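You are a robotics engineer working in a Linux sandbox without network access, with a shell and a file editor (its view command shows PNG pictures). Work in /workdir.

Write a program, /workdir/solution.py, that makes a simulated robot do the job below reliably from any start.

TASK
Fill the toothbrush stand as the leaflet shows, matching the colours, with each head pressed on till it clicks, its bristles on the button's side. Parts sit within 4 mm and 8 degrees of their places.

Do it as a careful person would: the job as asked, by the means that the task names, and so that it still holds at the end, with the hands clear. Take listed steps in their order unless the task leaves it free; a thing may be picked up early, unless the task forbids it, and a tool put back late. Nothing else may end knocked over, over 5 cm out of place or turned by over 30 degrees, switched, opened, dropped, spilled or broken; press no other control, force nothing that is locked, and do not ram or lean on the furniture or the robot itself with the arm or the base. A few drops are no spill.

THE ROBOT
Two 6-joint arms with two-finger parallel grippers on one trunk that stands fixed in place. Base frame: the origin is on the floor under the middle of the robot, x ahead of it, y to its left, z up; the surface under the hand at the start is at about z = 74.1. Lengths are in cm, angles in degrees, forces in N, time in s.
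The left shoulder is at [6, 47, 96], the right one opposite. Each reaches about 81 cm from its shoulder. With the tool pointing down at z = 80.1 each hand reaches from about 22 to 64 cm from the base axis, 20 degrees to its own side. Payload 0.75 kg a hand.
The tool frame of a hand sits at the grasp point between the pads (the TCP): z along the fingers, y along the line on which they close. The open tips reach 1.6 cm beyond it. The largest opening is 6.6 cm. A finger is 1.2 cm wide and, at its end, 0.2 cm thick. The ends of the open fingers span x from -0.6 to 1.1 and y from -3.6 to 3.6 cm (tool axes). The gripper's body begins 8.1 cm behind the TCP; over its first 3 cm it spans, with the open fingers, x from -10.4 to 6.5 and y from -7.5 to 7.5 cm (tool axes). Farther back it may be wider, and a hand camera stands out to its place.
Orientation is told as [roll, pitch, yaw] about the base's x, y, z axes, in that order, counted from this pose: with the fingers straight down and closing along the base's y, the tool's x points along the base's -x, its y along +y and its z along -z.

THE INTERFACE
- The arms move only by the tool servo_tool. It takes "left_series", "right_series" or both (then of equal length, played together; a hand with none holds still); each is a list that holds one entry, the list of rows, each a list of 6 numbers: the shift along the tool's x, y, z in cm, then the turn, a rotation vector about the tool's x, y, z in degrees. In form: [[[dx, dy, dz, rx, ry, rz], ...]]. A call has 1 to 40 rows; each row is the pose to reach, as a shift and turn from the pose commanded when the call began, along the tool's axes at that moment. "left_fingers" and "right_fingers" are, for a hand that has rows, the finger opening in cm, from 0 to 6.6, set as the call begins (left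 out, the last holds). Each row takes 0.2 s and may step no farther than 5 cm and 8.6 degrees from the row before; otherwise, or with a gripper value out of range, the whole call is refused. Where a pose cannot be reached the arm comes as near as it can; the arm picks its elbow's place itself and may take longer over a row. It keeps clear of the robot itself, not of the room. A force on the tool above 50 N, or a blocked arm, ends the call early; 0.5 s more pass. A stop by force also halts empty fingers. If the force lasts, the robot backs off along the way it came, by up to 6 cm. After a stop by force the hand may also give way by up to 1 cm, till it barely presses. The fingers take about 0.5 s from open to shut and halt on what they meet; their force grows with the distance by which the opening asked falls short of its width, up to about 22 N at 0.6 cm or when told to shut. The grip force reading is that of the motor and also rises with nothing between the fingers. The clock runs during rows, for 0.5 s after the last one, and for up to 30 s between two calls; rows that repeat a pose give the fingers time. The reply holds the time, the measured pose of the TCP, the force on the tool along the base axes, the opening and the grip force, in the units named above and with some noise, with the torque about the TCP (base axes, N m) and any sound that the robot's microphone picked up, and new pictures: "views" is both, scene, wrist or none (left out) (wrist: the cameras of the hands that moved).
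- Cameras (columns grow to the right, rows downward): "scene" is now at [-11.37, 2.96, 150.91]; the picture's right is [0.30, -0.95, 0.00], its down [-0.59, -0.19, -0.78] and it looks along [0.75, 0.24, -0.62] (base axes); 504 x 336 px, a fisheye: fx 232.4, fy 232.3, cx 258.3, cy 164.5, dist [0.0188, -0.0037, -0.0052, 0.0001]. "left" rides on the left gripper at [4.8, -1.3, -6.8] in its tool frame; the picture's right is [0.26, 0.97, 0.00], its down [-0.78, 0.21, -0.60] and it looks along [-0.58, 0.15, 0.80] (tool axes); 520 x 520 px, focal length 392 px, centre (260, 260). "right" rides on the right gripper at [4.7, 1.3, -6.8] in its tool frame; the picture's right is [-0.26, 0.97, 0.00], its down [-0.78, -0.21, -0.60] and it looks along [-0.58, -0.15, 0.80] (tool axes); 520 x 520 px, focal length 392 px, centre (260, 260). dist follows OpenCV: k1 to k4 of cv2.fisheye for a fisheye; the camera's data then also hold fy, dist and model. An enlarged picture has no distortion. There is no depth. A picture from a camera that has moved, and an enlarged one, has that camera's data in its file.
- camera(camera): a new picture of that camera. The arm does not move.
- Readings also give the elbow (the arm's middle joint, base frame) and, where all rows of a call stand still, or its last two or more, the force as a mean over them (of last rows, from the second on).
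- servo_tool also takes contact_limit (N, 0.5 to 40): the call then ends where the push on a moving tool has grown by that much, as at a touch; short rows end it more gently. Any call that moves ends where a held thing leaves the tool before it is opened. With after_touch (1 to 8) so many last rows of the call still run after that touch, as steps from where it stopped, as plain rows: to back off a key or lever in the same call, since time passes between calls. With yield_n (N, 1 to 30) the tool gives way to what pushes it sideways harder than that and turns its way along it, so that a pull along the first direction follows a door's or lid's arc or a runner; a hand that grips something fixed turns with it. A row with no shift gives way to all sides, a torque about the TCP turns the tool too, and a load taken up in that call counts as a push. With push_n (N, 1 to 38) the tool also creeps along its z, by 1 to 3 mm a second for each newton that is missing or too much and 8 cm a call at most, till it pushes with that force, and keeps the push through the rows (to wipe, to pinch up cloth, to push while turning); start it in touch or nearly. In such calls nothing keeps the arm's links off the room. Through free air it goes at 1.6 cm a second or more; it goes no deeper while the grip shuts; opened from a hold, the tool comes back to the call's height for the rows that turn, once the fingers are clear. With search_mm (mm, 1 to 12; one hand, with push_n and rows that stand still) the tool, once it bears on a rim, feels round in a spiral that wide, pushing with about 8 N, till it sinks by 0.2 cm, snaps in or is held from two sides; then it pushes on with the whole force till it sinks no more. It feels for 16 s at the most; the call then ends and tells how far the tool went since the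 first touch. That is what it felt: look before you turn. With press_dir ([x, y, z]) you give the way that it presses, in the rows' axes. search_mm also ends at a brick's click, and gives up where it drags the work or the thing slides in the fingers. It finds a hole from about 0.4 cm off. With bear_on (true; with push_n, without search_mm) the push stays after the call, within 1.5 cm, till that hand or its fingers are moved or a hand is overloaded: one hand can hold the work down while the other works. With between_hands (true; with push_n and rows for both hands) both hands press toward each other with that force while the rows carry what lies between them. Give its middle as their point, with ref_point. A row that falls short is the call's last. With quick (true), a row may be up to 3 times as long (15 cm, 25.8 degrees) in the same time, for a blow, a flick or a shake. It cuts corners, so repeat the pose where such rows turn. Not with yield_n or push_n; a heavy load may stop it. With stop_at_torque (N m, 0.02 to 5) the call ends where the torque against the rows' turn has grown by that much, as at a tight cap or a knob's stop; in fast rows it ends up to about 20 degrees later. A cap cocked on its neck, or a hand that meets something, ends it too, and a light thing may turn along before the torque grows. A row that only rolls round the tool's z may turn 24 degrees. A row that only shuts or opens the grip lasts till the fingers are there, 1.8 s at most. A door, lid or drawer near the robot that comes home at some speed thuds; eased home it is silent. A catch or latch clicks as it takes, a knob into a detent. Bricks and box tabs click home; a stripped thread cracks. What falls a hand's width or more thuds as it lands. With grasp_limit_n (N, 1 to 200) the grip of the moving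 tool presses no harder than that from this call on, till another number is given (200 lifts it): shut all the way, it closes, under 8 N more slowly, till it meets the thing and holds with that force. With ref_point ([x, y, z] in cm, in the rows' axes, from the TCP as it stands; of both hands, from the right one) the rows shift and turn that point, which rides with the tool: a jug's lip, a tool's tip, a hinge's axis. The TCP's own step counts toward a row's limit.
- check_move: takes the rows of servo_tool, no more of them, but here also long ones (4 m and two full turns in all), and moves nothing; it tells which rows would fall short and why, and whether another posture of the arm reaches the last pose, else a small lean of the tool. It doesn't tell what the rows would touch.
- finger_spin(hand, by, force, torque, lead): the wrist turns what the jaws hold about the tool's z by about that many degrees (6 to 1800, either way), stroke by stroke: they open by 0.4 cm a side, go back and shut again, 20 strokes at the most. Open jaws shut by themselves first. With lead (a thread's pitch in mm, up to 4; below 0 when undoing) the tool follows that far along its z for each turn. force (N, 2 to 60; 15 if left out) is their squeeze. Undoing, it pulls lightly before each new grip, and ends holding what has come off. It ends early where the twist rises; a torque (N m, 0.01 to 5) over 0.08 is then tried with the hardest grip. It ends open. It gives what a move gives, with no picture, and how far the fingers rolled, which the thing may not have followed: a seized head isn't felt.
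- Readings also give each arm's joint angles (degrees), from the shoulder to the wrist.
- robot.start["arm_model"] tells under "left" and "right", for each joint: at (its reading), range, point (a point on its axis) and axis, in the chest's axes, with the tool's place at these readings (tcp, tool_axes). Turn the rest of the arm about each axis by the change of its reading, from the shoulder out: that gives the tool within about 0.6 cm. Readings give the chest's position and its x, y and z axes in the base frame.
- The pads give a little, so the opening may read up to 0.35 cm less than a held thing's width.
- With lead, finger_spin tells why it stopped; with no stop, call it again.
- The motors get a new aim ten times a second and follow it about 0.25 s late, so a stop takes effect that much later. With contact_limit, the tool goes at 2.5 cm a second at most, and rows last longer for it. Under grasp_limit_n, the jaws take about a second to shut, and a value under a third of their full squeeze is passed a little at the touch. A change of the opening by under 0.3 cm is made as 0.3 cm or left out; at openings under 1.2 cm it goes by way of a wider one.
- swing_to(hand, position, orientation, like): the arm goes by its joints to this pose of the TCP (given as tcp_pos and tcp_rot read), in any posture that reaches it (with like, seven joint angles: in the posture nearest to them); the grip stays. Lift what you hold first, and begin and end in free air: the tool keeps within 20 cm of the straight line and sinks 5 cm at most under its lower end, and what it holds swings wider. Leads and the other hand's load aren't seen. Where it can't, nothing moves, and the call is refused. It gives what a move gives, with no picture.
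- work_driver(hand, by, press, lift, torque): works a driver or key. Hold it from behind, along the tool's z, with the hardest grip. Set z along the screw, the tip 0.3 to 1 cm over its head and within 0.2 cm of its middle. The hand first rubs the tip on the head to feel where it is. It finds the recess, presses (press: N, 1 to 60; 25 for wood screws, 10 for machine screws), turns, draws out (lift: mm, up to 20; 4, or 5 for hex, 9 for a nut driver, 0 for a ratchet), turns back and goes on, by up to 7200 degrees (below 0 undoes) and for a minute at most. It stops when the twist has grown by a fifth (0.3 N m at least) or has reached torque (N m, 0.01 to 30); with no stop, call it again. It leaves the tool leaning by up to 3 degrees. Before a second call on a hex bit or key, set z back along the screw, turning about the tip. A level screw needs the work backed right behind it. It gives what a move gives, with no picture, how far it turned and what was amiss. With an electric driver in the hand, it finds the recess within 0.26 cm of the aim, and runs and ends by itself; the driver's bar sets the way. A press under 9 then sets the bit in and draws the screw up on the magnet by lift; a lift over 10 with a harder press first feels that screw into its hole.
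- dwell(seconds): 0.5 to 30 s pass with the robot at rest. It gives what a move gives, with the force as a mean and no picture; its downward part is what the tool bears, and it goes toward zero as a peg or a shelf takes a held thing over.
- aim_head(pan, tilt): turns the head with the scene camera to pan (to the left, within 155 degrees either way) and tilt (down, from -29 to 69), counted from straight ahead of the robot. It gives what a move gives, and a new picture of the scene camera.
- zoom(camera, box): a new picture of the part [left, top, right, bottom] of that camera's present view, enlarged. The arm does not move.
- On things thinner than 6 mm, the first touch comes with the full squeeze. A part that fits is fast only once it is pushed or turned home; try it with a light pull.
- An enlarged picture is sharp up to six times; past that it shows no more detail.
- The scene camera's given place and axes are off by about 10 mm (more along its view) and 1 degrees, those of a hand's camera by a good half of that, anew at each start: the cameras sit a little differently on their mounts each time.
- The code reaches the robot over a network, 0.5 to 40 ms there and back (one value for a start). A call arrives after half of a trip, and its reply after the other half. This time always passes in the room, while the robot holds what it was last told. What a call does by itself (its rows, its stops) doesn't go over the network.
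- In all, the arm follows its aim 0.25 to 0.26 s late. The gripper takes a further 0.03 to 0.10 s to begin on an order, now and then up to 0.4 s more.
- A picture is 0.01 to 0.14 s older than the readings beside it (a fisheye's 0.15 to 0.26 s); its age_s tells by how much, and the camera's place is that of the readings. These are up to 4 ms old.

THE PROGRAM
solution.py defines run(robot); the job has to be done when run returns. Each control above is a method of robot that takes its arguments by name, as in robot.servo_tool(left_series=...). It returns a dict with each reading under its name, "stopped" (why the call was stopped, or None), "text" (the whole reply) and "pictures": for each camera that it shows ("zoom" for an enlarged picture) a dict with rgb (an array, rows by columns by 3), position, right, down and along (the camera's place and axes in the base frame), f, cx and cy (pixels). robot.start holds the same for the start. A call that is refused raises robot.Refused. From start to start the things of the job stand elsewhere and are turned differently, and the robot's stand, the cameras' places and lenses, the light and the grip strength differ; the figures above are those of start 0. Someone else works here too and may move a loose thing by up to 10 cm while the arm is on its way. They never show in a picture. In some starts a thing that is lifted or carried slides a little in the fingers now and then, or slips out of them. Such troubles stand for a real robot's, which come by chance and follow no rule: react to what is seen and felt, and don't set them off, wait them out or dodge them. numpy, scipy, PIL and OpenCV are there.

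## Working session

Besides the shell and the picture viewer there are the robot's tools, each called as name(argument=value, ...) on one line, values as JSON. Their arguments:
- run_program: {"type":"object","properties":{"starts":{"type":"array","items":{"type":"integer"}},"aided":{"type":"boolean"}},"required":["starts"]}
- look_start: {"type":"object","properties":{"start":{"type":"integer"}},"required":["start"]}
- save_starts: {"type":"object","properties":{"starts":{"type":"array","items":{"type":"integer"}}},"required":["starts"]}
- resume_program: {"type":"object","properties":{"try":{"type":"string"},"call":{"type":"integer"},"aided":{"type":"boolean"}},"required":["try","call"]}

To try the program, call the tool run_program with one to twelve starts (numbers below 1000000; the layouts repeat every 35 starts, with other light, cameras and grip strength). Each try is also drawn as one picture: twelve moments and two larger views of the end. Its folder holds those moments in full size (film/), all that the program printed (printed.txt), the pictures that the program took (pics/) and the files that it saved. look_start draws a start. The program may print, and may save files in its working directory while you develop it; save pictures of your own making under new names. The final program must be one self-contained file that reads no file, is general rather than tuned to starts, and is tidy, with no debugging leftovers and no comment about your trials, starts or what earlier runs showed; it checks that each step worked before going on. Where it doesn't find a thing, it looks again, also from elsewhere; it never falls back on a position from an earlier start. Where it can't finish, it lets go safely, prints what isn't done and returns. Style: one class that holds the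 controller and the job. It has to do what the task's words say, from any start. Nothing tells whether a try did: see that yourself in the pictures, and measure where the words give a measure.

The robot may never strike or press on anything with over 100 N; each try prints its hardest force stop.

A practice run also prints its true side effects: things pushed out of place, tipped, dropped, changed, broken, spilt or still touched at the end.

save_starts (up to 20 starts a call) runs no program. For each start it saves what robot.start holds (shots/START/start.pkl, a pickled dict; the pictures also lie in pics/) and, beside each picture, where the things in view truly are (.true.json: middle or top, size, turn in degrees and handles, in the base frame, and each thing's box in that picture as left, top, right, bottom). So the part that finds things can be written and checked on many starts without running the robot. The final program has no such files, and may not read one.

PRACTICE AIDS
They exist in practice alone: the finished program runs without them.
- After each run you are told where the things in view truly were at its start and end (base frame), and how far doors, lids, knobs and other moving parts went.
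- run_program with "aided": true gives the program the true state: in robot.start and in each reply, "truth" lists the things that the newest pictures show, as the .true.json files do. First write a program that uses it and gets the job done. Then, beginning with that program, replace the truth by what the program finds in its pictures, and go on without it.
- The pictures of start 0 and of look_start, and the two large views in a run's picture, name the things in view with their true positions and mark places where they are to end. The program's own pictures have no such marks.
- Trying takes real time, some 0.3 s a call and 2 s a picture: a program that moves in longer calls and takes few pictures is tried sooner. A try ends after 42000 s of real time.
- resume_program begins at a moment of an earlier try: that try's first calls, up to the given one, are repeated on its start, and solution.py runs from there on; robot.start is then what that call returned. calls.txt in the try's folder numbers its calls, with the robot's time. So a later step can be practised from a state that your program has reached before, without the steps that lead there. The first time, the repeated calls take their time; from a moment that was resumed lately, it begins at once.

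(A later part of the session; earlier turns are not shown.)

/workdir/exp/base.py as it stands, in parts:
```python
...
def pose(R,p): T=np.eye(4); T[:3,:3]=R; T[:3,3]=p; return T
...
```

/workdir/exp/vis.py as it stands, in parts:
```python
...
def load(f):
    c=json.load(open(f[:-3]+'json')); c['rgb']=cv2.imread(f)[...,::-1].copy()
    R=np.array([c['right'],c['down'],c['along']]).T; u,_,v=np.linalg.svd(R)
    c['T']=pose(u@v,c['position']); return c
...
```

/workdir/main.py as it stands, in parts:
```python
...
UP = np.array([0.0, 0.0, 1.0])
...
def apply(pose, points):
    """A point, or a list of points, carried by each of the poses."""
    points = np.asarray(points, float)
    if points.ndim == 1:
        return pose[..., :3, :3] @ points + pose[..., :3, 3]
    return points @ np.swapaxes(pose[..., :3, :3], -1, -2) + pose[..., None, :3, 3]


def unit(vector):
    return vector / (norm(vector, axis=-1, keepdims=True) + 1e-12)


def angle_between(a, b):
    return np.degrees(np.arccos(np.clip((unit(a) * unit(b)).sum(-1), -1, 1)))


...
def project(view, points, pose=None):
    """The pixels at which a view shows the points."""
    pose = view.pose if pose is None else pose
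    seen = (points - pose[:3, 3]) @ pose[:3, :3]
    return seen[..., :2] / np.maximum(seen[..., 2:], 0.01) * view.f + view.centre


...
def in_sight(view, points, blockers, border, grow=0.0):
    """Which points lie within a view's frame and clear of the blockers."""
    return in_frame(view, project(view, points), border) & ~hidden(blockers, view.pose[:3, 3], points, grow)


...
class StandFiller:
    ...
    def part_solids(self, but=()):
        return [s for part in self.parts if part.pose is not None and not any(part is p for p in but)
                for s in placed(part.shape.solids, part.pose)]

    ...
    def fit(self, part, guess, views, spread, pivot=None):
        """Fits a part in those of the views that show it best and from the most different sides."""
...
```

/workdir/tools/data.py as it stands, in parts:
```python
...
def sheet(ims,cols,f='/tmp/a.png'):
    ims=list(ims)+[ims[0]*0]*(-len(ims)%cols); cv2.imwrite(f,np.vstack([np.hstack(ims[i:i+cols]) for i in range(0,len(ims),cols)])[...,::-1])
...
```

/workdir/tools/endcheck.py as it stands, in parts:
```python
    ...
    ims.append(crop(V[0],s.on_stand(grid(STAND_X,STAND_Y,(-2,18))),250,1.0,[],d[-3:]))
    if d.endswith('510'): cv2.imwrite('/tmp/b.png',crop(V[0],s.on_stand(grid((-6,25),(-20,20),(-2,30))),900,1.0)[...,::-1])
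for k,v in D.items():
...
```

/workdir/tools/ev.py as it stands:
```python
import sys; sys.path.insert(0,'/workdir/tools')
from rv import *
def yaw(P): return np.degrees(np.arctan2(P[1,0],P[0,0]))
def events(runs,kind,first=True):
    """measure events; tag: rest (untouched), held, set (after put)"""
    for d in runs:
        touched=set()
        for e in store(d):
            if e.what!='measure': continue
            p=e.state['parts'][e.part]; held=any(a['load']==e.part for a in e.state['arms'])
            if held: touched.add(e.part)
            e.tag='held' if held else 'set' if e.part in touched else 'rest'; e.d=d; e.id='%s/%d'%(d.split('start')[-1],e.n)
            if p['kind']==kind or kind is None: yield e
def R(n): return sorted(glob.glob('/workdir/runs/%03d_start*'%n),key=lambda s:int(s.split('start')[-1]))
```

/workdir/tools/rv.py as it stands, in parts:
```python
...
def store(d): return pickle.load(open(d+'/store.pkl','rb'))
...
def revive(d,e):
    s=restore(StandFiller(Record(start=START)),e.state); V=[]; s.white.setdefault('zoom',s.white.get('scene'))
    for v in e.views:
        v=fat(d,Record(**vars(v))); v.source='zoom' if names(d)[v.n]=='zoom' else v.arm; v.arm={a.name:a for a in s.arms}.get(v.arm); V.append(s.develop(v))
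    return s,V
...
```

```bash
cd /workdir; cat src/h_handle.py src/i_job.py
```

```text
    # ------------------------------------------------------------------------ taking and setting down

    def close_ups(self, part, below=1.0):
        """Enlarged pictures of a part and of what is below it, from every camera that has it in view."""
        sides = (part.shape.radius + 1.5) * np.array([-1, 1])
        points = apply(part.pose, grid(sides, sides, (-below, part.shape.height + 1)))
        boxes = [(arm, self.zoom_box(arm, points)) for arm in (None, *self.arms)]
        return [self.photo(arm, box) for arm, box in boxes if box is not None]

    def measure(self, part, views, state='loose', pivot=None, rivals=()):
        """Fits a part's pose near where it is taken to be, or near a rival pose that fits clearly better.

        Tells whether the views show it there.  A ring's ends are alike, so its lower one counts as its foot.
        """
        near, wide = PLAY[state]

        def sought_from(pose):
            return self.fit(part, self.fit(part, pose, views, wide, pivot).pose, views, near, pivot)

        best = self.fit(part, part.pose, views, near, pivot)
        if len(rivals) and best.edges < 0.55:
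            rival = max(map(sought_from, rivals), key=lambda fit: fit.quality)
            best = rival if rival.quality > best.quality + 0.04 else best
        for _ in range(3):
            fit = sought_from(best.pose)
            if fit.quality < best.quality + 0.03:
                break
            best = fit
        if best.found:
            part.pose = best.pose
            if part.kind == 'ring' and part.pose[Z, Z] < -0.3:
                part.pose = self.turned_over(part)
        return best.found

    def confirm(self, part):
        """Takes a close look at a loose part."""
        views, before = self.close_ups(part), part.pose
        self.tell_lean(part, views)
        if not self.measure(part, views):
            part.pose = None
            raise RuntimeError(f'the {part.name} is not where it was')
        swung = norm(untwist(inv(before) @ part.pose)[3:]) > 30
        if self.tell_ends(part, views) or self.tell_front(part, views) or swung:
            raise RuntimeError(f'the {part.name} is turned another way')
        sunk = -gap(self.ground, apply(part.pose, part.shape.corners), 1).min()
        part.pose = shift(np.clip(sunk - 0.05, 0, 0.3) * UP) @ part.pose

    def holds(self, arm):
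        """Whether the fingers still have the part, be it by a thinner end."""
        return self.width(arm) > 0.4 * self.size * GRIPS[arm.load.kind][1][0]

    def squashed(self, arm, height):
        """The shape of a soft part that the fingers, at that height on it, have squeezed down to their opening."""
        part, across = arm.load, inv(arm.hold)[:, Y]
        girth = part.shape.faces.at[np.abs(part.shape.faces.at[:, Z] - np.clip(height, 0, part.shape.height)) < 0.5]
        give = max(1 - self.width(arm) / np.ptp(girth @ across[:3]), 0)
        return make_shape(part.kind, part.tint, self.size, np.eye(4) - give * np.outer(across, across))

    def inspect(self, arm, place=None):
        """Measures how the part lies in the fingers, and where the handle stands that it is to go on."""
        part, shape = arm.load, arm.load.shape
        if not self.holds(arm):
            raise RuntimeError(f'the {part.name} is not in the fingers')
        onto = self.seated(place.hole, 'handle') if place and part.kind in SEATS else []
        hold, pivot = between_pads(arm.hold)
        part.pose = self.tool(arm) @ hold
        views = self.close_ups(part, place.depth + 15 if onto else 1 + min(shape.height / 3, 3))
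        along, about = SLIDES[SLIDES[:, 0] < shape.height - pivot[Z, 3] + 0.7].T
        slid = part.pose @ pivot @ turn(Y, about) @ inv(pivot) @ shift(0, 0, -along)
        part.shape = self.squashed(arm, pivot[Z, 3]) if part.kind == 'tube' else shape
        found = self.measure(part, views, 'held', pivot, slid)
        part.shape = shape
        if not found:
            raise RuntimeError(f'the {part.name} is not to be made out in the fingers')
        arm.hold = inv(self.tool(arm)) @ part.pose
        for handle in onto:
            before = inv(handle.pose)
            if not self.measure(handle, views, 'seated', np.eye(4)):
                raise RuntimeError(f'the {handle.name} is not to be made out in the stand')
            for rider in self.seated(place.hole):
                if rider is not handle:
                    rider.pose = handle.pose @ before @ rider.pose
            place.pose = self.seat(part.kind, place.hole).pose @ turn(Z, place.heading)

    def pick(self, arm, part, grip):
        """Closes in on a part by sight, grips it and lifts it."""
        back = self.way_out(part, grip)
        self.travel(arm, self.joints_for(arm, part.pose @ grip @ shift(0, 0, -back)), self.opening_for(part))
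        for short in (1.0, 0.0):
            self.confirm(part)
            if not np.isfinite(self.effort(arm, part, self.place_of(part), grip, least_room=-0.7)):
                raise RuntimeError(f'the {part.name} needs another grip')
            arm.way_back = part.pose @ grip @ shift(0, 0, -back)
            self.creep(arm, part.pose @ grip @ shift(0, 0, -short))
        self.shut_fingers(arm, SQUEEZE.get(part.kind, 200))
        arm.load, arm.hold = part, inv(self.tool(arm)) @ part.pose
        least, most = self.size * np.array(GRIPS[part.kind][1])
        if not least < self.width(arm) < most:
            self.release(arm)
            part.pose = None
            raise RuntimeError(f'the fingers missed the {part.name}')
        self.lift(arm)
        self.inspect(arm)

    def lift(self, arm):
        """Draws the gripped part up.  A pull bends the arm inward, so what jams is drawn anew, more outward."""
        part, start = arm.load, self.tool(arm)
        outward = unit((start[:3, 3] - arm.base[:3, 3]) * (1, 1, 0))
        for lean in (0.15, 0.4, 0.65, 0):
            self.glide(arm, shift(2 * UP + lean * outward) @ start, pace=0.5)
            if self.tool(arm)[Z, 3] - start[Z, 3] > 1:
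                break
            self.glide(arm, start)
        else:
            self.release(arm)
            raise RuntimeError(f'the {part.name} does not come loose')
        arm.way_back = None
        self.glide(arm, shift((part.place.depth + LIFT) * UP + 0.1 * outward) @ start, pace=0.6)
        part.place = LOOSE

    def roll(self, move):
        """Straddles the top of a lying part with the fingertips and rolls it aside between them."""
        arm, part = move.arm, move.part
        self.travel(arm, self.joints_for(arm, shift(LIFT * UP) @ part.pose @ move.grip), move.opening)
        for short in (1.0, 0.0):
            self.confirm(part)
            self.creep(arm, shift(short * UP) @ part.pose @ move.grip)
        self.glide(arm, shift(move.roll) @ self.aim(arm), pace=0.1)
        part.pose = shift(move.roll) @ part.pose
        self.glide(arm, shift(LIFT * UP) @ self.aim(arm), pace=0.4)
        self.confirm(part)

    def foot(self, arm):
        """Where the held part's foot is."""
        return (self.tool(arm) @ arm.hold)[:3, 3]

    def above(self, place, part, height):
        """A part's pose on its way down to a place.  A cover gives the bristles room as it passes them."""
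        aside = 0.3 * ramp(height, 0.5 * place.depth, 0.85 * place.depth) if part.kind == 'cover' and place.depth else 0
        return shift(height * UP) @ place.pose @ shift(apply(turn(Z, -place.heading), (-aside, 0, 0)))

    def hover(self, arm, place):
        """Brings the held part just over its place.  The joints stick, so each try comes from above anew."""
        goal = self.above(place, arm.load, place.depth + HOVER)
        aim = shift(0.25 * UP) @ goal @ inv(arm.hold)
        sideways = 0.4 * unit(np.cross(UP, goal[:3, 3] - arm.base[:3, 3]))
        for attempt in range(7 if place.depth else 2):
            self.glide(arm, shift((LIFT - HOVER) * UP + sideways) @ aim, aim, pace=0.6)
            miss = goal[:3, 3] - self.foot(arm)
            arrived = norm(miss[:2]) < (0.05 + 0.01 * attempt if place.depth else 0.5) and abs(miss[Z]) < 0.3
            held_up = self.tool(arm)[Z, 3] > aim[Z, 3] + 0.8
            if arrived or held_up:
                return
            aim = shift(miss * (1 if attempt < 2 else 0.7)) @ aim

    def line_up(self, arm, place):
        """Corrects the held part's pose till the pictures show it right over its place."""
        part = arm.load
        for _ in range(3 if place.depth else 1):
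            self.inspect(arm, place)
            miss = inv(self.above(place, part, place.depth + HOVER)) @ part.pose
            if norm(miss[:2, 3]) < 0.11 and abs(miss[Z, 3]) < 0.5 and self.askew(part, miss) < 2:
                return
            if not np.isfinite(self.effort(arm, part, place, inv(arm.hold), least_room=-0.7)):
                raise RuntimeError(f'the {part.name} has slid in the fingers')
            arm.way_back = self.above(place, part, place.depth + LIFT) @ inv(arm.hold)
            self.hover(arm, place)

    def lower(self, arm, place):
        """Lets the held part down step by step, keeping it over its place.  Tells whether it got there."""
        level = place.pose[Z, 3] + self.aim(arm)[Z, 3] - self.foot(arm)[Z]
        for height in np.linspace(place.depth + HOVER, -0.15, int(place.depth / 1.1) + 3)[1:]:
            miss = (self.above(place, arm.load, height)[:3, 3] - self.foot(arm)).clip(-0.3, 0.3)
            self.glide(arm, shift(*0.7 * miss[:2], level + height - self.aim(arm)[Z, 3]) @ self.aim(arm), pace=0.4)
            if self.foot(arm)[Z] - place.pose[Z, 3] > height + 0.9:
                return False
        return True

    def press(self, arm, place, free):
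        """Presses a head straight down till it clicks, sticks or has missed the shaft, and eases off.

        free is the aim at which the hand, bearing on nothing, would hold the head in its seat.
        """
        straight = place.pose @ inv(arm.hold)
        with suppress(RuntimeError):
            for _ in range(30):
                tool = self.tool(arm)
                height = tool[Z, 3] - straight[Z, 3]
                strain = free[Z, 3] + height - self.aim(arm)[Z, 3]
                on_the_tip = height > place.depth - 0.25 and strain > 1.2
                if self.clicked or on_the_tip or height < -0.6 or self.readings[f'{arm.name}_force'][Z] > 40:
                    break
                bent = self.joints_for(arm, shift(height * UP) @ straight) - self.joints_for(arm, tool)
                deeper = shift((-0.4 if strain > 0.5 else -0.7) * UP)
                self.glide(arm, deeper @ self.true(arm, arm.target + 0.6 * bent), pace=0.5)
        self.glide(arm, shift((self.tool(arm)[Z, 3] - straight[Z, 3] - 0.6) * UP) @ free, pace=0.5)

    def press_on(self, arm, place):
        """Presses the held head onto its shaft, again if it doesn't click.  Tells whether it is on the shaft."""
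        self.clicked, free = False, shift(place.pose[:3, 3] - self.foot(arm)) @ self.aim(arm)
        for _ in range(3):
            self.press(arm, place, free)
            if self.clicked:
                return True
            with suppress(RuntimeError):
                self.inspect(arm, place)
            off = self.foot(arm) - place.pose[:3, 3]
            if norm(off[:2]) > 0.4 or off[Z] > place.depth - 0.4:
                return False
        self.faults.append(f"the head on the {self.seated(place.hole, 'handle')[0].name} was not heard to click")
        return True

    def release(self, arm):
        """Opens the fingers and draws them back from the part."""
        part = arm.load
        part.pose, arm.load = self.tool(arm) @ arm.hold, None
        arm.way_back = shift(0.3 * UP) @ self.tool(arm) @ shift(0, 0, -self.way_out(part, inv(arm.hold)))
        self.open_fingers(arm, self.opening_for(part))
        self.draw_back(arm)

    def draw_back(self, arm):
        way_back, arm.way_back = arm.way_back, None
        if way_back is not None:
            self.glide(arm, way_back, pace=0.7)

    def put(self, arm, place, by_sight=True):
        """Brings the held part to a place and lets it go.  Without sight, that is where it first touches."""
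        part = arm.load
        part.place, fast = place, part.kind == 'head' and place.hole is not None
        self.travel(arm, self.joints_for(arm, self.above(place, part, place.depth + LIFT) @ inv(arm.hold)))
        for _ in range(4):
            (self.line_up if by_sight else self.hover)(arm, place)
            if (self.press_on if fast else self.lower)(arm, place) or not by_sight:
                break
            self.draw_back(arm)
        else:
            raise RuntimeError(f'the {part.name} does not go into its place')
        if fast:
            part.hole, part.done = place.hole, True
        self.release(arm)
        self.check_place(part)

    def check_place(self, part):
        """Looks whether a part that was let go sits as it should."""
        part.pose, hole = part.place.pose, part.place.hole
        views = self.close_ups(part)
        found = self.measure(part, views)
        if self.tell_front(part, views):
            found = self.measure(part, views)
        if part.done:
            if not (found and self.sits_right(part)):
                self.faults.append(f"the head on the {self.seated(hole, 'handle')[0].name} may sit askew")
        elif not found:
            part.pose = None
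            raise RuntimeError(f'the {part.name} is not to be made out where it was let go')
        elif hole is not None:
            self.note_seat(part)
            if not part.done:
                raise RuntimeError(f'the {part.name} does not sit right')

    # ------------------------------------------------------------------------ the job

    def get_ready(self):
        """Calibrates, and finds the furniture and the parts."""
        views = self.calibrate(self.find_stand())
        self.find_furniture(views[0], views[1:])
        self.list_parts(views)
        views += [self.photo(arm) for arm in self.arms]
        self.search(views + self.survey(views, self.table_spots(), 3))
        heads = [part.pose for part in self.parts if part.kind == 'head' and part.pose is not None]
        self.pegs, self.unknown = [s for pose in heads for s in placed(PEG, pose)], []

    def table_spots(self):
        return grid(np.arange(20, 76, 4), np.arange(-48, 49, 4), [self.stand[Z, 3] + 1])

    def search(self, views):
        """Looks for the parts whose place isn't known, in these views and then from elsewhere."""
        self.detect_missing(views)
        for _ in range(2):
            if any(part.pose is None for part in self.parts):
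                views = views + self.survey(views, self.table_spots(), 2)
                self.detect_missing(views)

    def overview(self):
        return [self.panorama()] + [self.photo(arm) for arm in self.arms]

    def gone(self, part, views, share=0.6):
        """Whether the views show a part's place, at least that share of its outline, without the part."""
        fit = self.fit(part, part.pose, views, (0.1, 0.1, 0.1, 1, 1, 2))
        return fit.seen > share and fit.match < 0.19

    def review(self):
        """Checks that the loose parts are still where they were, and finds those that aren't."""
        views = self.overview()
        for part in self.parts:
            if part.pose is not None and not part.done and self.gone(part, views):
                part.pose = None
        if any(part.pose is None for part in self.parts):
            self.search(views + self.survey(views, self.table_spots(), 2))

    def open_seats(self, kinds):
        """The kinds and holes of a step that are still to be filled; inner holes come first."""
        holes = {'floss': [5], 'timer': [6], 'mug': [7], 'tube': [4]}
        return [(kind, hole) for kind in kinds for hole in holes.get(kind, (1, 2, 0, 3)) if not self.seated(hole, kind)]

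    def candidates(self, kinds):
        """The parts of a step that have been found and not given up, each with every open seat that it may take.

        A part that is askew in a seat is the only one for that seat.
        """
        pairs, loose = [], [part for part in self.parts if part.pose is not None and not part.done]
        for kind, hole in self.open_seats(kinds):
            fitting = [part for part in loose if part.kind == kind and part.hole in (None, hole)]
            fitting = [part for part in fitting if part.place.hole == hole] or fitting
            pairs += [(part, self.seat(kind, hole)) for part in fitting if part.failures < 8]
        return pairs

    def next_move(self, kinds):
        """The easiest move toward filling one of a step's seats, or None."""
        best = Record(cost=np.inf)
        for part, seat in self.candidates(kinds):
            if best.cost > 1.5:
                best = min(best, self.plan(part, seat), key=lambda move: move.cost)
        return best if np.isfinite(best.cost) else None

    def set_aside(self, part, seat):
        """A move that takes away the loose part which most hinders a part on the way to its seat."""
        points = np.array([self.middle(part), seat.pose[:3, 3]])

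        def distance(other):
            return norm(points - self.middle(other), axis=1).min()

        near = [p for p in self.parts if p is not part and p.pose is not None and not p.done and distance(p) < 20]
        if np.isfinite(self.cost_if(part, seat, [(p, None) for p in near])):
            for other in sorted(near, key=lambda p: min(self.cost_if(part, seat, [(p, None)]), 20) + distance(p) / 10):
                move = self.plan(other, away_from=np.vstack([points, self.middle(other)]))
                if np.isfinite(move.cost):
                    return move
        return Record(cost=np.inf)

    def make_way(self, kinds):
        """A move that makes room for a step which can't go on, or None."""
        for part, seat in self.candidates(kinds):
            for means in [self.set_aside] if self.stands(part) else [self.plan_roll, self.set_aside]:
                move = means(part, seat)
                if np.isfinite(move.cost):
                    part.failures += 1
                    return move
        return None

    def carry(self, move):
        """Makes one move; whatever comes of it, the hand ends empty and parked."""
        arm, part = move.arm, move.part
        try:
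            if move.roll is None:
                self.pick(arm, part, move.grip)
                self.put(arm, self.destination(arm, move.places))
            else:
                self.roll(move)
            self.park(arm)
        except RuntimeError as trouble:
            print(f'Trying again: {trouble}.')
            part.failures += 1
            self.recover(arm)
        self.review()

    def recover(self, arm):
        """Draws the hand back after a mishap, sets on the mat what it still holds, and parks it."""
        for attempt in range(5):
            try:
                self.call('dwell', seconds=0.5)
                if arm.load and not self.holds(arm):
                    part, arm.load = arm.load, None
                    part.pose = None
                    self.open_fingers(arm, self.opening_for(part))
                self.draw_back(arm)
                self.rise(arm)
                if arm.load:
                    spots = self.free_spots(arm.load) if attempt < 2 else self.spots_as_held(arm)
                    self.put(arm, self.destination(arm, spots), by_sight=attempt == 0)
                return self.park(arm)
            except RuntimeError as trouble:
                print(f'Trying again: {trouble}.')
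        raise RuntimeError(f'the {arm.name} hand does not get clear')

    def fill(self):
        """Goes through the leaflet's steps in their order."""
        for kinds in STEPS:
            looks = moves = 0
            while self.open_seats(kinds):
                move = self.next_move(kinds) or (self.make_way(kinds) if looks else None)
                if move and moves < 24:
                    moves += 1
                    self.carry(move)
                elif not move and looks < 3:
                    looks += 1
                    self.search_anew(kinds)
                else:
                    raise RuntimeError('no way is left to go on')

    def search_anew(self, kinds):
        """Forgets the places of the loose parts of these kinds and looks for them from all sides."""
        views = [self.panorama()]
        views += self.survey(views, self.table_spots(), 4)
        for part in self.parts:
            if part.kind in kinds and not part.done:
                part.pose, part.searches = None, part.searches + 1
        self.search(views)

    def look_over(self):
        """Checks that what was put into the stand is still there."""
        views = self.overview()
        self.faults += [f'the {part.name} is no longer to be seen in its place'
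                        for part in self.parts if self.gone(part, views, 0.8)]

    def let_go(self, arm):
        """Lets what a hand holds straight down till it touches, and opens the fingers."""
        height = apply(self.tool(arm) @ arm.hold, arm.load.shape.corners)[:, Z].min() - self.table_top
        path = self.joints_for(arm, shift(0, 0, -np.linspace(0, height, 40)) @ self.aim(arm))
        with suppress(RuntimeError):
            self.drive(arm, path, contact_limit=10)
        with suppress(RuntimeError):
            self.release(arm)
            self.park(arm)

    def work(self):
        """Does the job as far as it can be done, and tells how it ended."""
        try:
            self.get_ready()
            self.fill()
            self.look_over()
        except Exception as trouble:
            self.faults.append(str(trouble))
            for arm in self.arms:
                if arm.load:
                    self.let_go(arm)
        self.faults += [f'the {kind} for hole {hole + 1} is not in its place'
                        for kinds in STEPS for kind, hole in self.open_seats(kinds)]
        print(f"Not done: {'; '.join(self.faults)}." if self.faults else 'The stand is filled.')


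def run(robot):
    StandFiller(robot).work()
```

```bash
cd /workdir; export OMP_NUM_THREADS=1 OPENBLAS_NUM_THREADS=1; cat tools/data.py | head -60; cat > /tmp/t1.py <<'E'
import sys; sys.path.insert(0,'/workdir/tools')
from ev import *
ims=[]
for d in R(45):
    ev=store(d); print(d,[(e.what,len(e.views)) for e in ev])
    ready=[e for e in ev if e.what=='ready'][0]
    s,_=revive(d,ready); p=[p for p in s.parts if p.kind=='timer'][0]
    print(p.pose[:3,3],p.pose[:3,2],p.ends_sure)
E
python3 /tmp/t1.py
```

```text
import sys,glob,pickle,json,time; sys.path.insert(0,'/workdir')
from main import *
np.set_printoptions(precision=2, suppress=True, linewidth=220)
NAMES={'toothbrush handle':'handle','marker ring':'ring','head cover':'cover','toothpaste':'tube','floss':'floss','timer':'timer','mug':'mug','new brush':'head'}
def kind_of(n):
    for k,v in NAMES.items():
        if k in n: return v,(n.split()[0] if v in('handle','ring') else None)
    return None,None
import functools
@functools.lru_cache(None)
def picmap(d):
    L=pickle.load(open(d+'/log.pkl','rb')); fs=sorted((f for f in glob.glob(d+'/pics/*.png') if '/000_' not in f),key=lambda f:int(f.split('/')[-1].split('_')[0]))
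    return dict(zip([i for i,l in enumerate(L) if i and l[2]['pictures']],fs))
def picfile(d,n): return picmap(d)[n]
def fat(d,v):
    v.rgb=cv2.imread(d+'/'+v.file if hasattr(v,'file') else picfile(d,v.n))[...,::-1].copy(); return v
def load(d):
    _,st,scene,cal,sur=pickle.load(open(d+'/store.pkl','rb'))[0]; L=pickle.load(open(d+'/log.pkl','rb')); T=[]
    for l in L:
        for t in l[2].get('truth',[]):
            if not any(t['name']==u['name'] and norm(np.subtract(t['centre'],u['centre']))<.5 for u in T): T.append(t)
    return Record(d=d,**st,scene=fat(d,scene),cal=[fat(d,v) for v in cal],sur=[fat(d,v) for v in sur],truth=[t for t in T if kind_of(t["name"])[0]])
DIRS=sorted(glob.glob('/workdir/data/start*'),key=lambda s:int(s.split('start')[-1]))
def crop(v,P,size=200,pad=1.25,pts=(),label=''):
    uv=project(v,P); c=(uv.min(0)+uv.max(0))/2; w=(uv.max(0)-uv.min(0)).max()*pad+6; k=size/w
    A=np.c_[k*np.eye(2),size/2-k*c]; im=cv2.warpAffine(v.rgb,A,(size,size),flags=cv2.INTER_CUBIC)
    for p,col in pts:
        for q in p@A[:,:2].T+A[:,2]:
            if 0<=q[0]<size-1 and 0<=q[1]<size-1: im[int(q[1]+.5),int(q[0]+.5)]=col
    for i,t in enumerate(label.split('\n')): cv2.putText(im,t,(1,10+11*i),0,.36,(255,255,0))
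    return im
def sheet(ims,cols,f='/tmp/a.png'):
    ims=list(ims)+[ims[0]*0]*(-len(ims)%cols); cv2.imwrite(f,np.vstack([np.hstack(ims[i:i+cols]) for i in range(0,len(ims),cols)])[...,::-1])
def prep(D):
    top=apply(D.stand,D.size*grid((-8.5,-10),range(-12,13),[-2.7])); D.white={}
    for a in (None,'left','right'):
        c=np.vstack([sample(blur(v.rgb,2),project(v,top))[in_frame(v,project(v,top),0)] for v in [D.scene]+D.cal if v.arm==a])+1; D.white[a]=np.float32(np.median(c/c.mean(1,keepdims=True),0)/MAT_COLOUR)
    D.views=[D.scene]+D.cal+D.sur
    for v in D.views: v.robot[1]=TRUNK[1]
    for v in D.views: v.colours=blur(v.rgb,.6)/D.white[v.arm]
    D.block=placed([solid(D.size*grid(STAND_X,STAND_Y,(-2.6,0)))],D.stand); return D
def offline(D):
    s=StandFiller(Record(start=pickle.load(open('/workdir/shots/0/start.pkl','rb')))); s.stand,s.size,s.scene_mount=D.stand,D.size,D.scene_mount
    for a,b in zip(s.arms,D.arms): vars(a).update(b)
    return s
def align(A,B):
    x=least_squares(lambda x:(apply(twist(x),A-A.mean(0))+A.mean(0)-B).ravel(),np.zeros(6),loss='cauchy',f_scale=.1); return x.fun.reshape(-1,3)
/workdir/runs/045_start616 [('detect', 31), ('measure', 31), ('measure', 31), ('measure', 31), ('measure', 31), ('ready', 0), ('measure', 3), ('measure', 3), ('measure', 3), ('end', 0)]
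[39.46 26.27 75.78] [-1.   -0.03  0.01] 0.2504618167877204
/workdir/runs/045_start620 [('detect', 31), ('measure', 31), ('measure', 31), ('measure', 31), ('measure', 31), ('ready', 0), ('end', 0)]
[63.81  7.27 75.36] [ 0.98 -0.21 -0.01] 0.47572729587554935
/workdir/runs/045_start647 [('detect', 31), ('measure', 31), ('measure', 31), ('measure', 31), ('measure', 31), ('ready', 0), ('measure', 3), ('measure', 3), ('measure', 3), ('end', 0)]
[37.57 14.96 74.87] [-0.99  0.14  0.01] 0.2843851327896118
/workdir/runs/045_start649 [('detect', 31), ('measure', 31), ('measure', 31), ('measure', 31), ('measure', 31), ('ready', 0), ('measure', 3), ('measure', 3), ('measure', 3), ('end', 0)]
[31.25 28.06 74.05] [0. 0. 1.] 0.0
/workdir/runs/045_start650 [('detect', 31), ('measure', 31), ('measure', 31), ('measure', 31), ('measure', 31), ('ready', 0), ('measure', 3), ('measure', 3), ('measure', 3), ('end', 0)]
[62.46 31.   73.76] [-0. -0.  1.] 0.0
/workdir/runs/045_start654 [('detect', 31), ('measure', 31), ('measure', 31), ('measure', 31), ('measure', 31), ('ready', 0), ('measure', 3), ('measure', 3), ('measure', 3), ('end', 0)]
[71.89 22.19 74.05] [-0. -0.  1.] 0.0
/workdir/runs/045_start659 [('detect', 31), ('measure', 31), ('measure', 31), ('measure', 31), ('measure', 31), ('ready', 0), ('measure', 3), ('measure', 3), ('measure', 3), ('end', 0)]
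[29.25 12.09 73.52] [ 0. -0.  1.] 0.0
/workdir/runs/045_start662 [('detect', 31), ('measure', 31), ('measure', 31), ('measure', 31), ('measure', 31), ('ready', 0), ('end', 0)]
[60.2   1.18 73.78] [-0. -0.  1.] 0.0
/workdir/runs/045_start665 [('detect', 31), ('measure', 31), ('measure', 31), ('measure', 31), ('measure', 31), ('ready', 0), ('measure', 3), ('measure', 3), ('measure', 3), ('end', 0)]
[59.7  37.45 74.03] [ 0. -0.  1.] 0.0
```

```bash
cd /workdir; export OMP_NUM_THREADS=1 OPENBLAS_NUM_THREADS=1; cat > /tmp/t2.py <<'E'
import sys; sys.path.insert(0,'/workdir/tools')
from ev import *
# rectified strips of the timer (foot at the bottom) in each view
out={}
for d in R(45):
    ev=store(d)
    ready=[e for e in ev if e.what=='ready'][0]
    s0,_=revive(d,ready); i=[k for k,p in enumerate(s0.parts) if p.kind=='timer'][0]
    rows=[]
    for e in ev:
        if e.what=='detect' or (e.what=='measure' and len(e.views)<=3):
            s,V=revive(d,e); P=s0.parts[i].pose if e.what=='detect' else (e.fit.pose if e.fit else None)
            if P is None: continue
            bl=s0.screens+s0.part_solids([s0.parts[i]])
            for v in V:
                bulbs=apply(P,np.outer((2.1,5.9),s0.size*UP))
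                if not in_sight(v,bulbs,bl+v.robot,3,0.2).all(): continue
                eye=v.pose[:3,3]-bulbs.mean(0); side=unit(np.cross(eye,P[:3,2]))
                zs=np.linspace(8.5,-0.5,181); xs=np.linspace(-1.8,1.8,73)
                pts=P[:3,3]+s0.size*(zs[:,None,None]*P[:3,2]+xs[None,:,None]*side)
                px=project(v,pts).astype(np.float32)
                im=cv2.remap(v.colours,px,None,cv2.INTER_LINEAR)
                rows.append((e.what,v.source,float(angle_between(eye,P[:3,2])),float(v.f/norm(eye)),im))
    out[d.split('start')[-1]]=rows
pickle.dump(out,open('/tmp/strips.pkl','wb'))
ims=[]
for k,rows in out.items():
    rows=sorted(rows,key=lambda r:-r[3])[:20]; row=[]
    for w,src,a,res,im in rows:
        im=im.clip(0,255).astype(np.uint8).copy(); cv2.putText(im,'%s %.0f'%(k,a),(1,10),0,.33,(255,255,0)); row.append(im)
    ims+=row+[row[0]*0]*(20-len(row))
sheet(ims[:100],20); sheet(ims[100:],20,'/tmp/b.png')
E
python3 /tmp/t2.py
```

```text
(no output)
```

View /tmp/a.png

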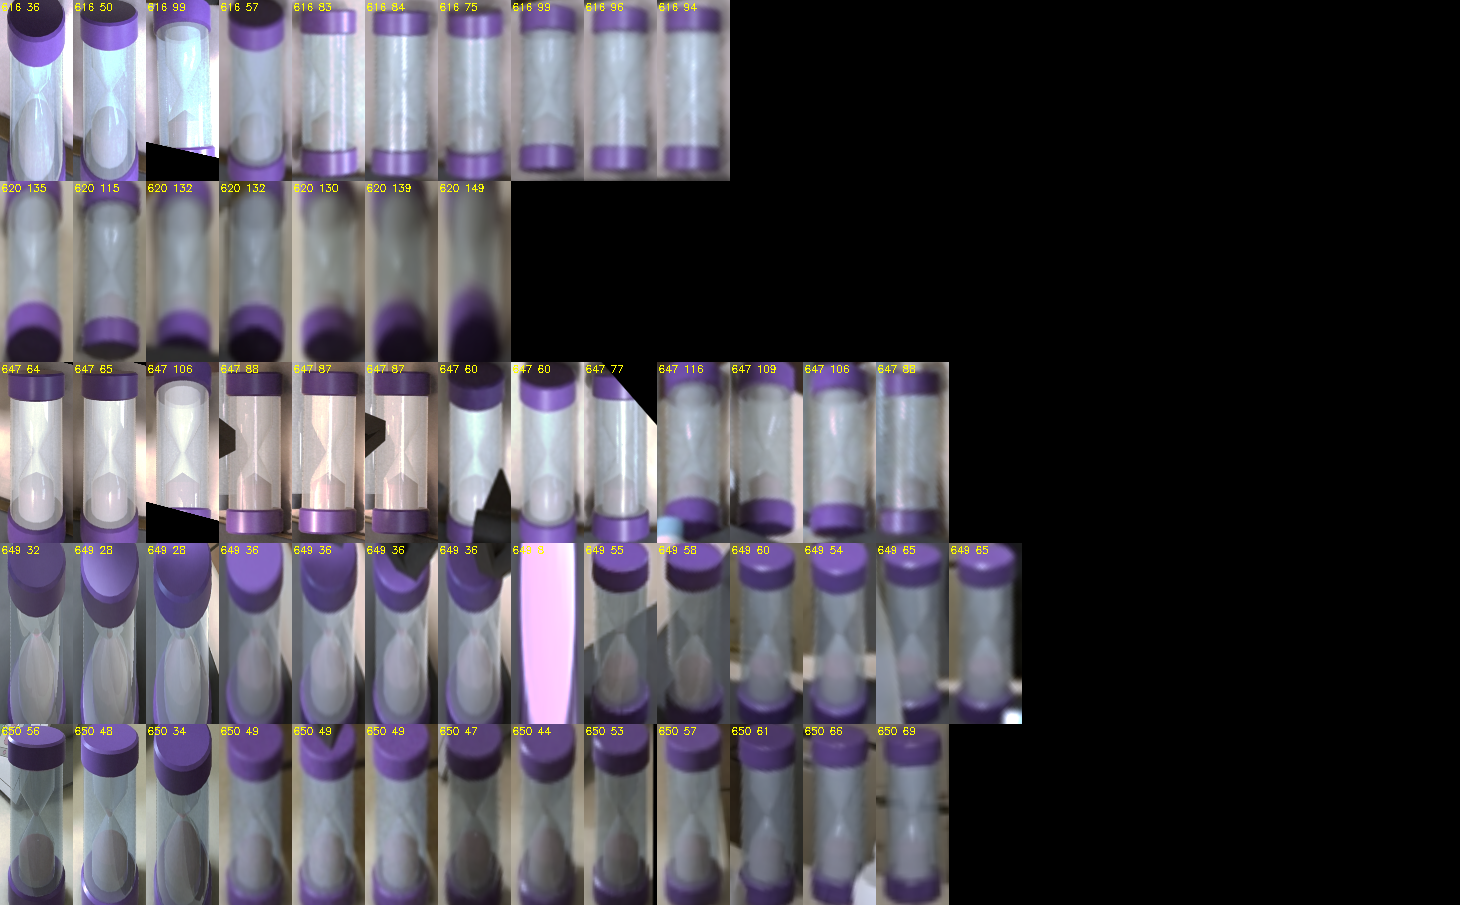

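```bash
cd /workdir; export OMP_NUM_THREADS=1 OPENBLAS_NUM_THREADS=1; cat > /tmp/t3.py <<'E'
import pickle,numpy as np,cv2
np.set_printoptions(precision=3,suppress=True,linewidth=200)
out=pickle.load(open('/tmp/strips.pkl','rb'))
zs=np.linspace(8.5,-0.5,181); xs=np.linspace(-1.8,1.8,73)
def patch(im,z0,z1,x0,x1):
    return np.log(im[(zs>=z0)&(zs<=z1)][:,(abs(xs)>=x0)&(abs(xs)<=x1)].reshape(-1,3)+10)
def old(im,w): return np.median(patch(im,2.0,2.2,0,.1)@w)
def med(im,w): return np.median(patch(im,1.8,2.5,0,.45)@w)
def mean(im,w): return np.mean(patch(im,1.8,2.5,0,.45)@w)
def con(im,w): return med(im,w)-np.median(patch(im,3.1,3.6,0,.45)@w)
def con2(im,w): return med(im,w)-np.median(patch(im,1.8,2.5,.85,1.1)@w)
def con3(im,w): return (con(im,w)+con2(im,w))/2
D=[]
for k,rows in out.items():
    for w,src,a,res,im in rows:
        if 48<a<132: D.append(np.median(patch(im,1.8,2.5,0,.45),0)-np.median(patch(im[::-1],1.8,2.5,0,.45),0))
D=np.array(D); print(D.mean(0),np.cov(D.T)*1e3); w=np.linalg.solve(np.cov(D.T),D.mean(0)); print(w/abs(w).max())
for name,f in dict(old=old,med=med,mean=mean,con=con,con2=con2,con3=con3).items():
  for w in ((1,-.55,-.45),(1,-1,0),(.8,-1,.2),(.6,-1,.4)):
    allv=[];txt=''
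    for k,rows in out.items():
        v=np.array([f(im,w)-f(im[::-1],w) for _,src,a,res,im in rows if 48<a<132]); allv+=list(v)
        txt+=' %s %.3f/%.3f'%(k,v.mean(),v.min()) if len(v) else ''
    allv=np.array(allv); print(name,w,'snr %.2f neg %d/%d'%(allv.mean()/allv.std(),(allv<0).sum(),len(allv)),txt)
E
python3 /tmp/t3.py
```

```text
[ 0.038  0.012 -0.047] [[27.148 41.638 15.634]
 [41.638 69.496 23.507]
 [15.634 23.507  9.959]]
[ 0.883 -0.188 -1.   ]
old (1, -0.55, -0.45) snr 1.20 neg 9/79  616 0.062/0.004 620 0.065/0.053 647 0.036/-0.002 649 0.092/0.076 650 0.034/-0.043 654 0.030/-0.066 659 0.078/0.070 662 0.057/-0.019 665 0.063/0.007
old (1, -1, 0) snr 0.13 neg 15/79  616 0.061/-0.061 620 0.148/0.071 647 0.054/0.017 649 0.077/0.039 650 -0.041/-0.263 654 -0.039/-0.331 659 0.060/0.030 662 0.027/-0.173 665 -0.026/-0.237
old (0.8, -1, 0.2) snr -0.02 neg 17/79  616 0.049/-0.077 620 0.155/0.057 647 0.051/0.019 649 0.055/0.006 650 -0.066/-0.306 654 -0.063/-0.383 659 0.040/0.002 662 0.009/-0.208 665 -0.061/-0.307
old (0.6, -1, 0.4) snr -0.13 neg 19/79  616 0.037/-0.093 620 0.162/0.042 647 0.048/0.019 649 0.033/-0.028 650 -0.091/-0.350 654 -0.087/-0.435 659 0.021/-0.026 662 -0.010/-0.241 665 -0.095/-0.376
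med (1, -0.55, -0.45) snr 1.43 neg 8/79  616 0.060/0.020 620 0.064/0.054 647 0.039/-0.003 649 0.086/0.077 650 0.043/-0.024 654 0.041/-0.049 659 0.074/0.068 662 0.063/0.029 665 0.064/0.012
med (1, -1, 0) snr 0.28 neg 13/79  616 0.066/-0.009 620 0.117/0.069 647 0.053/0.031 649 0.084/0.068 650 -0.016/-0.224 654 -0.020/-0.294 659 0.070/0.067 662 0.056/-0.033 665 -0.004/-0.198
med (0.8, -1, 0.2) snr 0.11 neg 14/79  616 0.055/-0.021 620 0.119/0.055 647 0.048/0.026 649 0.067/0.046 650 -0.039/-0.261 654 -0.043/-0.343 659 0.055/0.046 662 0.043/-0.049 665 -0.033/-0.251
med (0.6, -1, 0.4) snr -0.03 neg 16/79  616 0.043/-0.035 620 0.119/0.040 647 0.044/0.022 649 0.050/0.023 650 -0.062/-0.299 654 -0.067/-0.394 659 0.040/0.026 662 0.028/-0.074 665 -0.063/-0.308
mean (1, -0.55, -0.45) snr 1.67 neg 6/79  616 0.052/0.008 620 0.065/0.057 647 0.037/-0.002 649 0.077/0.070 650 0.045/-0.007 654 0.041/-0.015 659 0.071/0.066 662 0.058/0.019 665 0.076/0.027
mean (1, -1, 0) snr 0.32 neg 15/79  616 0.043/-0.059 620 0.131/0.070 647 0.048/0.021 649 0.062/0.026 650 -0.011/-0.164 654 -0.014/-0.205 659 0.050/0.029 662 0.036/-0.064 665 0.016/-0.146
mean (0.8, -1, 0.2) snr 0.10 neg 17/79  616 0.030/-0.077 620 0.134/0.056 647 0.043/0.015 649 0.042/-0.003 650 -0.033/-0.201 654 -0.035/-0.248 659 0.030/0.000 662 0.020/-0.089 665 -0.014/-0.193
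mean (0.6, -1, 0.4) snr -0.07 neg 21/79  616 0.018/-0.094 620 0.137/0.043 647 0.038/0.001 649 0.023/-0.033 650 -0.056/-0.238 654 -0.057/-0.292 659 0.010/-0.029 662 0.003/-0.113 665 -0.044/-0.241
con (1, -0.55, -0.45) snr 1.41 neg 7/79  616 0.055/0.018 620 0.053/0.046 647 0.038/0.002 649 0.080/0.071 650 0.043/-0.025 654 0.042/-0.049 659 0.078/0.072 662 0.063/0.032 665 0.061/0.001
con (1, -1, 0) snr 0.25 neg 14/79  616 0.057/-0.012 620 0.110/0.067 647 0.050/0.031 649 0.076/0.056 650 -0.019/-0.228 654 -0.021/-0.294 659 0.070/0.059 662 0.054/-0.037 665 -0.011/-0.214
con (0.8, -1, 0.2) snr 0.07 neg 14/79  616 0.046/-0.023 620 0.114/0.054 647 0.045/0.026 649 0.060/0.038 650 -0.042/-0.266 654 -0.045/-0.345 659 0.054/0.040 662 0.040/-0.056 665 -0.040/-0.266
con (0.6, -1, 0.4) snr -0.07 neg 16/79  616 0.034/-0.036 620 0.117/0.039 647 0.040/0.022 649 0.043/0.018 650 -0.067/-0.303 654 -0.071/-0.396 659 0.038/0.021 662 0.024/-0.084 665 -0.070/-0.321
con2 (1, -0.55, -0.45) snr 1.35 neg 7/79  616 0.051/0.020 620 0.053/0.045 647 0.031/-0.006 649 0.066/0.039 650 0.036/-0.028 654 0.036/-0.046 659 0.042/0.034 662 0.055/0.031 665 0.039/0.019
con2 (1, -1, 0) snr 0.23 neg 14/79  616 0.057/-0.009 620 0.091/0.052 647 0.044/0.020 649 0.065/0.045 650 -0.017/-0.188 654 -0.016/-0.246 659 0.043/0.033 662 0.045/-0.039 665 -0.020/-0.158
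con2 (0.8, -1, 0.2) snr 0.06 neg 15/79  616 0.048/-0.023 620 0.092/0.042 647 0.041/0.015 649 0.051/0.040 650 -0.035/-0.214 654 -0.038/-0.304 659 0.035/0.024 662 0.033/-0.058 665 -0.045/-0.213
con2 (0.6, -1, 0.4) snr -0.07 neg 17/79  616 0.038/-0.040 620 0.093/0.033 647 0.039/0.011 649 0.034/0.018 650 -0.053/-0.244 654 -0.060/-0.371 659 0.026/0.011 662 0.019/-0.081 665 -0.071/-0.265
con3 (1, -0.55, -0.45) snr 1.42 neg 8/79  616 0.053/0.021 620 0.053/0.046 647 0.035/-0.002 649 0.073/0.056 650 0.039/-0.025 654 0.039/-0.044 659 0.060/0.055 662 0.059/0.032 665 0.050/0.010
con3 (1, -1, 0) snr 0.24 neg 14/79  616 0.057/-0.010 620 0.101/0.060 647 0.047/0.030 649 0.070/0.059 650 -0.018/-0.202 654 -0.018/-0.265 659 0.056/0.046 662 0.050/-0.038 665 -0.016/-0.185
con3 (0.8, -1, 0.2) snr 0.07 neg 14/79  616 0.047/-0.023 620 0.103/0.048 647 0.043/0.024 649 0.055/0.040 650 -0.039/-0.238 654 -0.042/-0.325 659 0.045/0.032 662 0.037/-0.057 665 -0.043/-0.237
con3 (0.6, -1, 0.4) snr -0.07 neg 16/79  616 0.036/-0.038 620 0.105/0.036 647 0.040/0.018 649 0.038/0.018 650 -0.060/-0.271 654 -0.065/-0.383 659 0.032/0.016 662 0.022/-0.083 665 -0.071/-0.287
```

View /tmp/b.png

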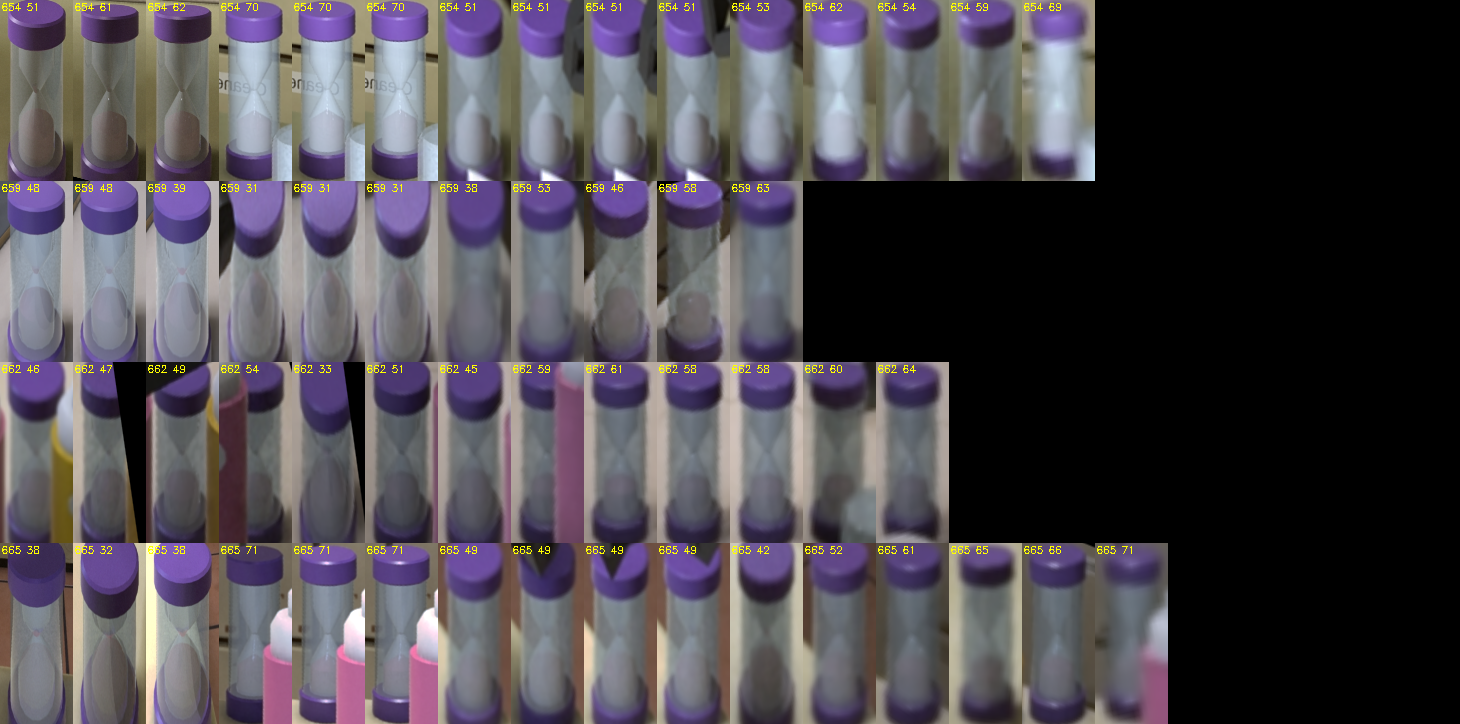

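```bash
cd /workdir; export OMP_NUM_THREADS=1 OPENBLAS_NUM_THREADS=1; cat > /tmp/t4.py <<'E'
import pickle,numpy as np,cv2
np.set_printoptions(precision=3,suppress=True,linewidth=200)
out=pickle.load(open('/tmp/strips.pkl','rb'))
zs=np.linspace(8.5,-0.5,181); xs=np.linspace(-1.8,1.8,73)
def patch(im,z0,z1,x0,x1):
    return np.log(im[(zs>=z0)&(zs<=z1)][:,(abs(xs)>=x0)&(abs(xs)<=x1)].reshape(-1,3)+10)
for base,k in ((1.6,1.2),(1.7,1.1),(1.8,1.0),(1.9,.9)):
 for red in (np.median,):
  def f(im,a):
    c=abs(1/np.tan(np.radians(a))); z=base+k*c
    return patch(im,z,z+.4,0,.4)
  D=np.array([np.median(f(im,a),0)-np.median(f(im[::-1],a),0) for rows in out.values() for _,src,a,res,im in rows if 42<a<138])
  w=np.linalg.solve(np.cov(D.T),D.mean(0)); print(base,k,D.mean(0),w/abs(w).max())
  for w in ((1,-.55,-.45),(1,-.8,-.2),(1,-1,0),(.8,-1,.2),(.6,-1,.4)):
    allv=[];txt=''
    for key,rows in out.items():
        v=np.array([red(f(im,a)@w)-red(f(im[::-1],a)@w) for _,src,a,res,im in rows if 42<a<138]); allv+=list(v)
        txt+=' %s %.3f/%.3f'%(key,v.mean(),v.min()) if len(v) else ''
    allv=np.array(allv); print(w,'snr %.2f neg %d/%d'%(allv.mean()/allv.std(),(allv<0).sum(),len(allv)),txt)
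E
python3 /tmp/t4.py
```

```text
1.6 1.2 [-0.016 -0.087 -0.066] [ 1.    -0.749 -0.614]
(1, -0.55, -0.45) snr 2.50 neg 1/90  616 0.064/0.031 620 0.058/0.036 647 0.043/-0.006 649 0.086/0.077 650 0.067/0.047 654 0.053/0.026 659 0.063/0.046 662 0.063/0.043 665 0.072/0.042
(1, -0.8, -0.2) snr 2.52 neg 0/90  616 0.068/0.028 620 0.058/0.035 647 0.052/0.013 649 0.090/0.080 650 0.071/0.049 654 0.056/0.027 659 0.068/0.049 662 0.071/0.050 665 0.075/0.046
(1, -1, 0) snr 2.46 neg 0/90  616 0.071/0.020 620 0.057/0.035 647 0.058/0.022 649 0.094/0.083 650 0.074/0.050 654 0.059/0.028 659 0.073/0.051 662 0.079/0.054 665 0.077/0.049
(0.8, -1, 0.2) snr 2.33 neg 0/90  616 0.060/0.010 620 0.045/0.028 647 0.053/0.020 649 0.078/0.069 650 0.062/0.041 654 0.049/0.023 659 0.062/0.044 662 0.071/0.049 665 0.063/0.043
(0.6, -1, 0.4) snr 2.13 neg 1/90  616 0.047/-0.004 620 0.033/0.020 647 0.049/0.017 649 0.063/0.055 650 0.050/0.031 654 0.040/0.019 659 0.052/0.035 662 0.062/0.043 665 0.050/0.035
1.7 1.1 [-0.016 -0.086 -0.066] [ 1.    -0.754 -0.585]
(1, -0.55, -0.45) snr 2.53 neg 1/90  616 0.065/0.033 620 0.058/0.036 647 0.043/-0.007 649 0.084/0.077 650 0.067/0.047 654 0.052/0.026 659 0.062/0.047 662 0.062/0.043 665 0.070/0.042
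(1, -0.8, -0.2) snr 2.54 neg 0/90  616 0.068/0.026 620 0.058/0.035 647 0.051/0.013 649 0.089/0.080 650 0.071/0.049 654 0.056/0.027 659 0.066/0.048 662 0.070/0.050 665 0.074/0.046
(1, -1, 0) snr 2.47 neg 0/90  616 0.072/0.018 620 0.058/0.035 647 0.058/0.024 649 0.092/0.083 650 0.073/0.050 654 0.059/0.028 659 0.070/0.051 662 0.078/0.054 665 0.076/0.049
(0.8, -1, 0.2) snr 2.36 neg 0/90  616 0.060/0.009 620 0.045/0.028 647 0.053/0.020 649 0.077/0.068 650 0.062/0.041 654 0.049/0.023 659 0.061/0.044 662 0.070/0.049 665 0.063/0.043
(0.6, -1, 0.4) snr 2.14 neg 1/90  616 0.048/-0.004 620 0.033/0.020 647 0.048/0.017 649 0.062/0.054 650 0.050/0.031 654 0.040/0.019 659 0.050/0.036 662 0.061/0.043 665 0.050/0.035
1.8 1.0 [-0.016 -0.085 -0.065] [ 1.    -0.756 -0.562]
(1, -0.55, -0.45) snr 2.51 neg 1/90  616 0.064/0.033 620 0.057/0.036 647 0.043/-0.008 649 0.083/0.075 650 0.066/0.047 654 0.049/0.023 659 0.061/0.047 662 0.061/0.043 665 0.069/0.042
(1, -0.8, -0.2) snr 2.51 neg 0/90  616 0.068/0.026 620 0.057/0.035 647 0.051/0.011 649 0.087/0.078 650 0.070/0.049 654 0.053/0.024 659 0.065/0.048 662 0.069/0.050 665 0.073/0.046
(1, -1, 0) snr 2.44 neg 0/90  616 0.071/0.018 620 0.056/0.035 647 0.057/0.025 649 0.091/0.080 650 0.073/0.050 654 0.056/0.025 659 0.069/0.051 662 0.077/0.054 665 0.075/0.049
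(0.8, -1, 0.2) snr 2.32 neg 0/90  616 0.060/0.009 620 0.044/0.028 647 0.053/0.021 649 0.076/0.066 650 0.061/0.040 654 0.047/0.021 659 0.060/0.044 662 0.069/0.049 665 0.062/0.043
(0.6, -1, 0.4) snr 2.10 neg 1/90  616 0.048/-0.004 620 0.032/0.020 647 0.048/0.017 649 0.061/0.053 650 0.050/0.031 654 0.039/0.017 659 0.050/0.036 662 0.060/0.043 665 0.050/0.035
1.9 0.9 [-0.016 -0.084 -0.064] [ 1.    -0.726 -0.595]
(1, -0.55, -0.45) snr 2.49 neg 1/90  616 0.063/0.032 620 0.057/0.036 647 0.042/-0.008 649 0.081/0.072 650 0.066/0.047 654 0.048/0.023 659 0.059/0.047 662 0.059/0.043 665 0.068/0.042
(1, -0.8, -0.2) snr 2.49 neg 0/90  616 0.066/0.022 620 0.056/0.035 647 0.050/0.010 649 0.085/0.074 650 0.070/0.048 654 0.052/0.024 659 0.063/0.048 662 0.068/0.050 665 0.071/0.046
(1, -1, 0) snr 2.42 neg 0/90  616 0.070/0.016 620 0.056/0.035 647 0.057/0.025 649 0.088/0.077 650 0.072/0.048 654 0.055/0.025 659 0.067/0.051 662 0.075/0.054 665 0.074/0.049
(0.8, -1, 0.2) snr 2.29 neg 0/90  616 0.059/0.007 620 0.043/0.028 647 0.052/0.024 649 0.073/0.064 650 0.061/0.039 654 0.046/0.021 659 0.058/0.044 662 0.068/0.049 665 0.061/0.043
(0.6, -1, 0.4) snr 2.07 neg 1/90  616 0.047/-0.005 620 0.032/0.020 647 0.048/0.022 649 0.059/0.051 650 0.050/0.030 654 0.038/0.017 659 0.049/0.036 662 0.059/0.043 665 0.049/0.035
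```

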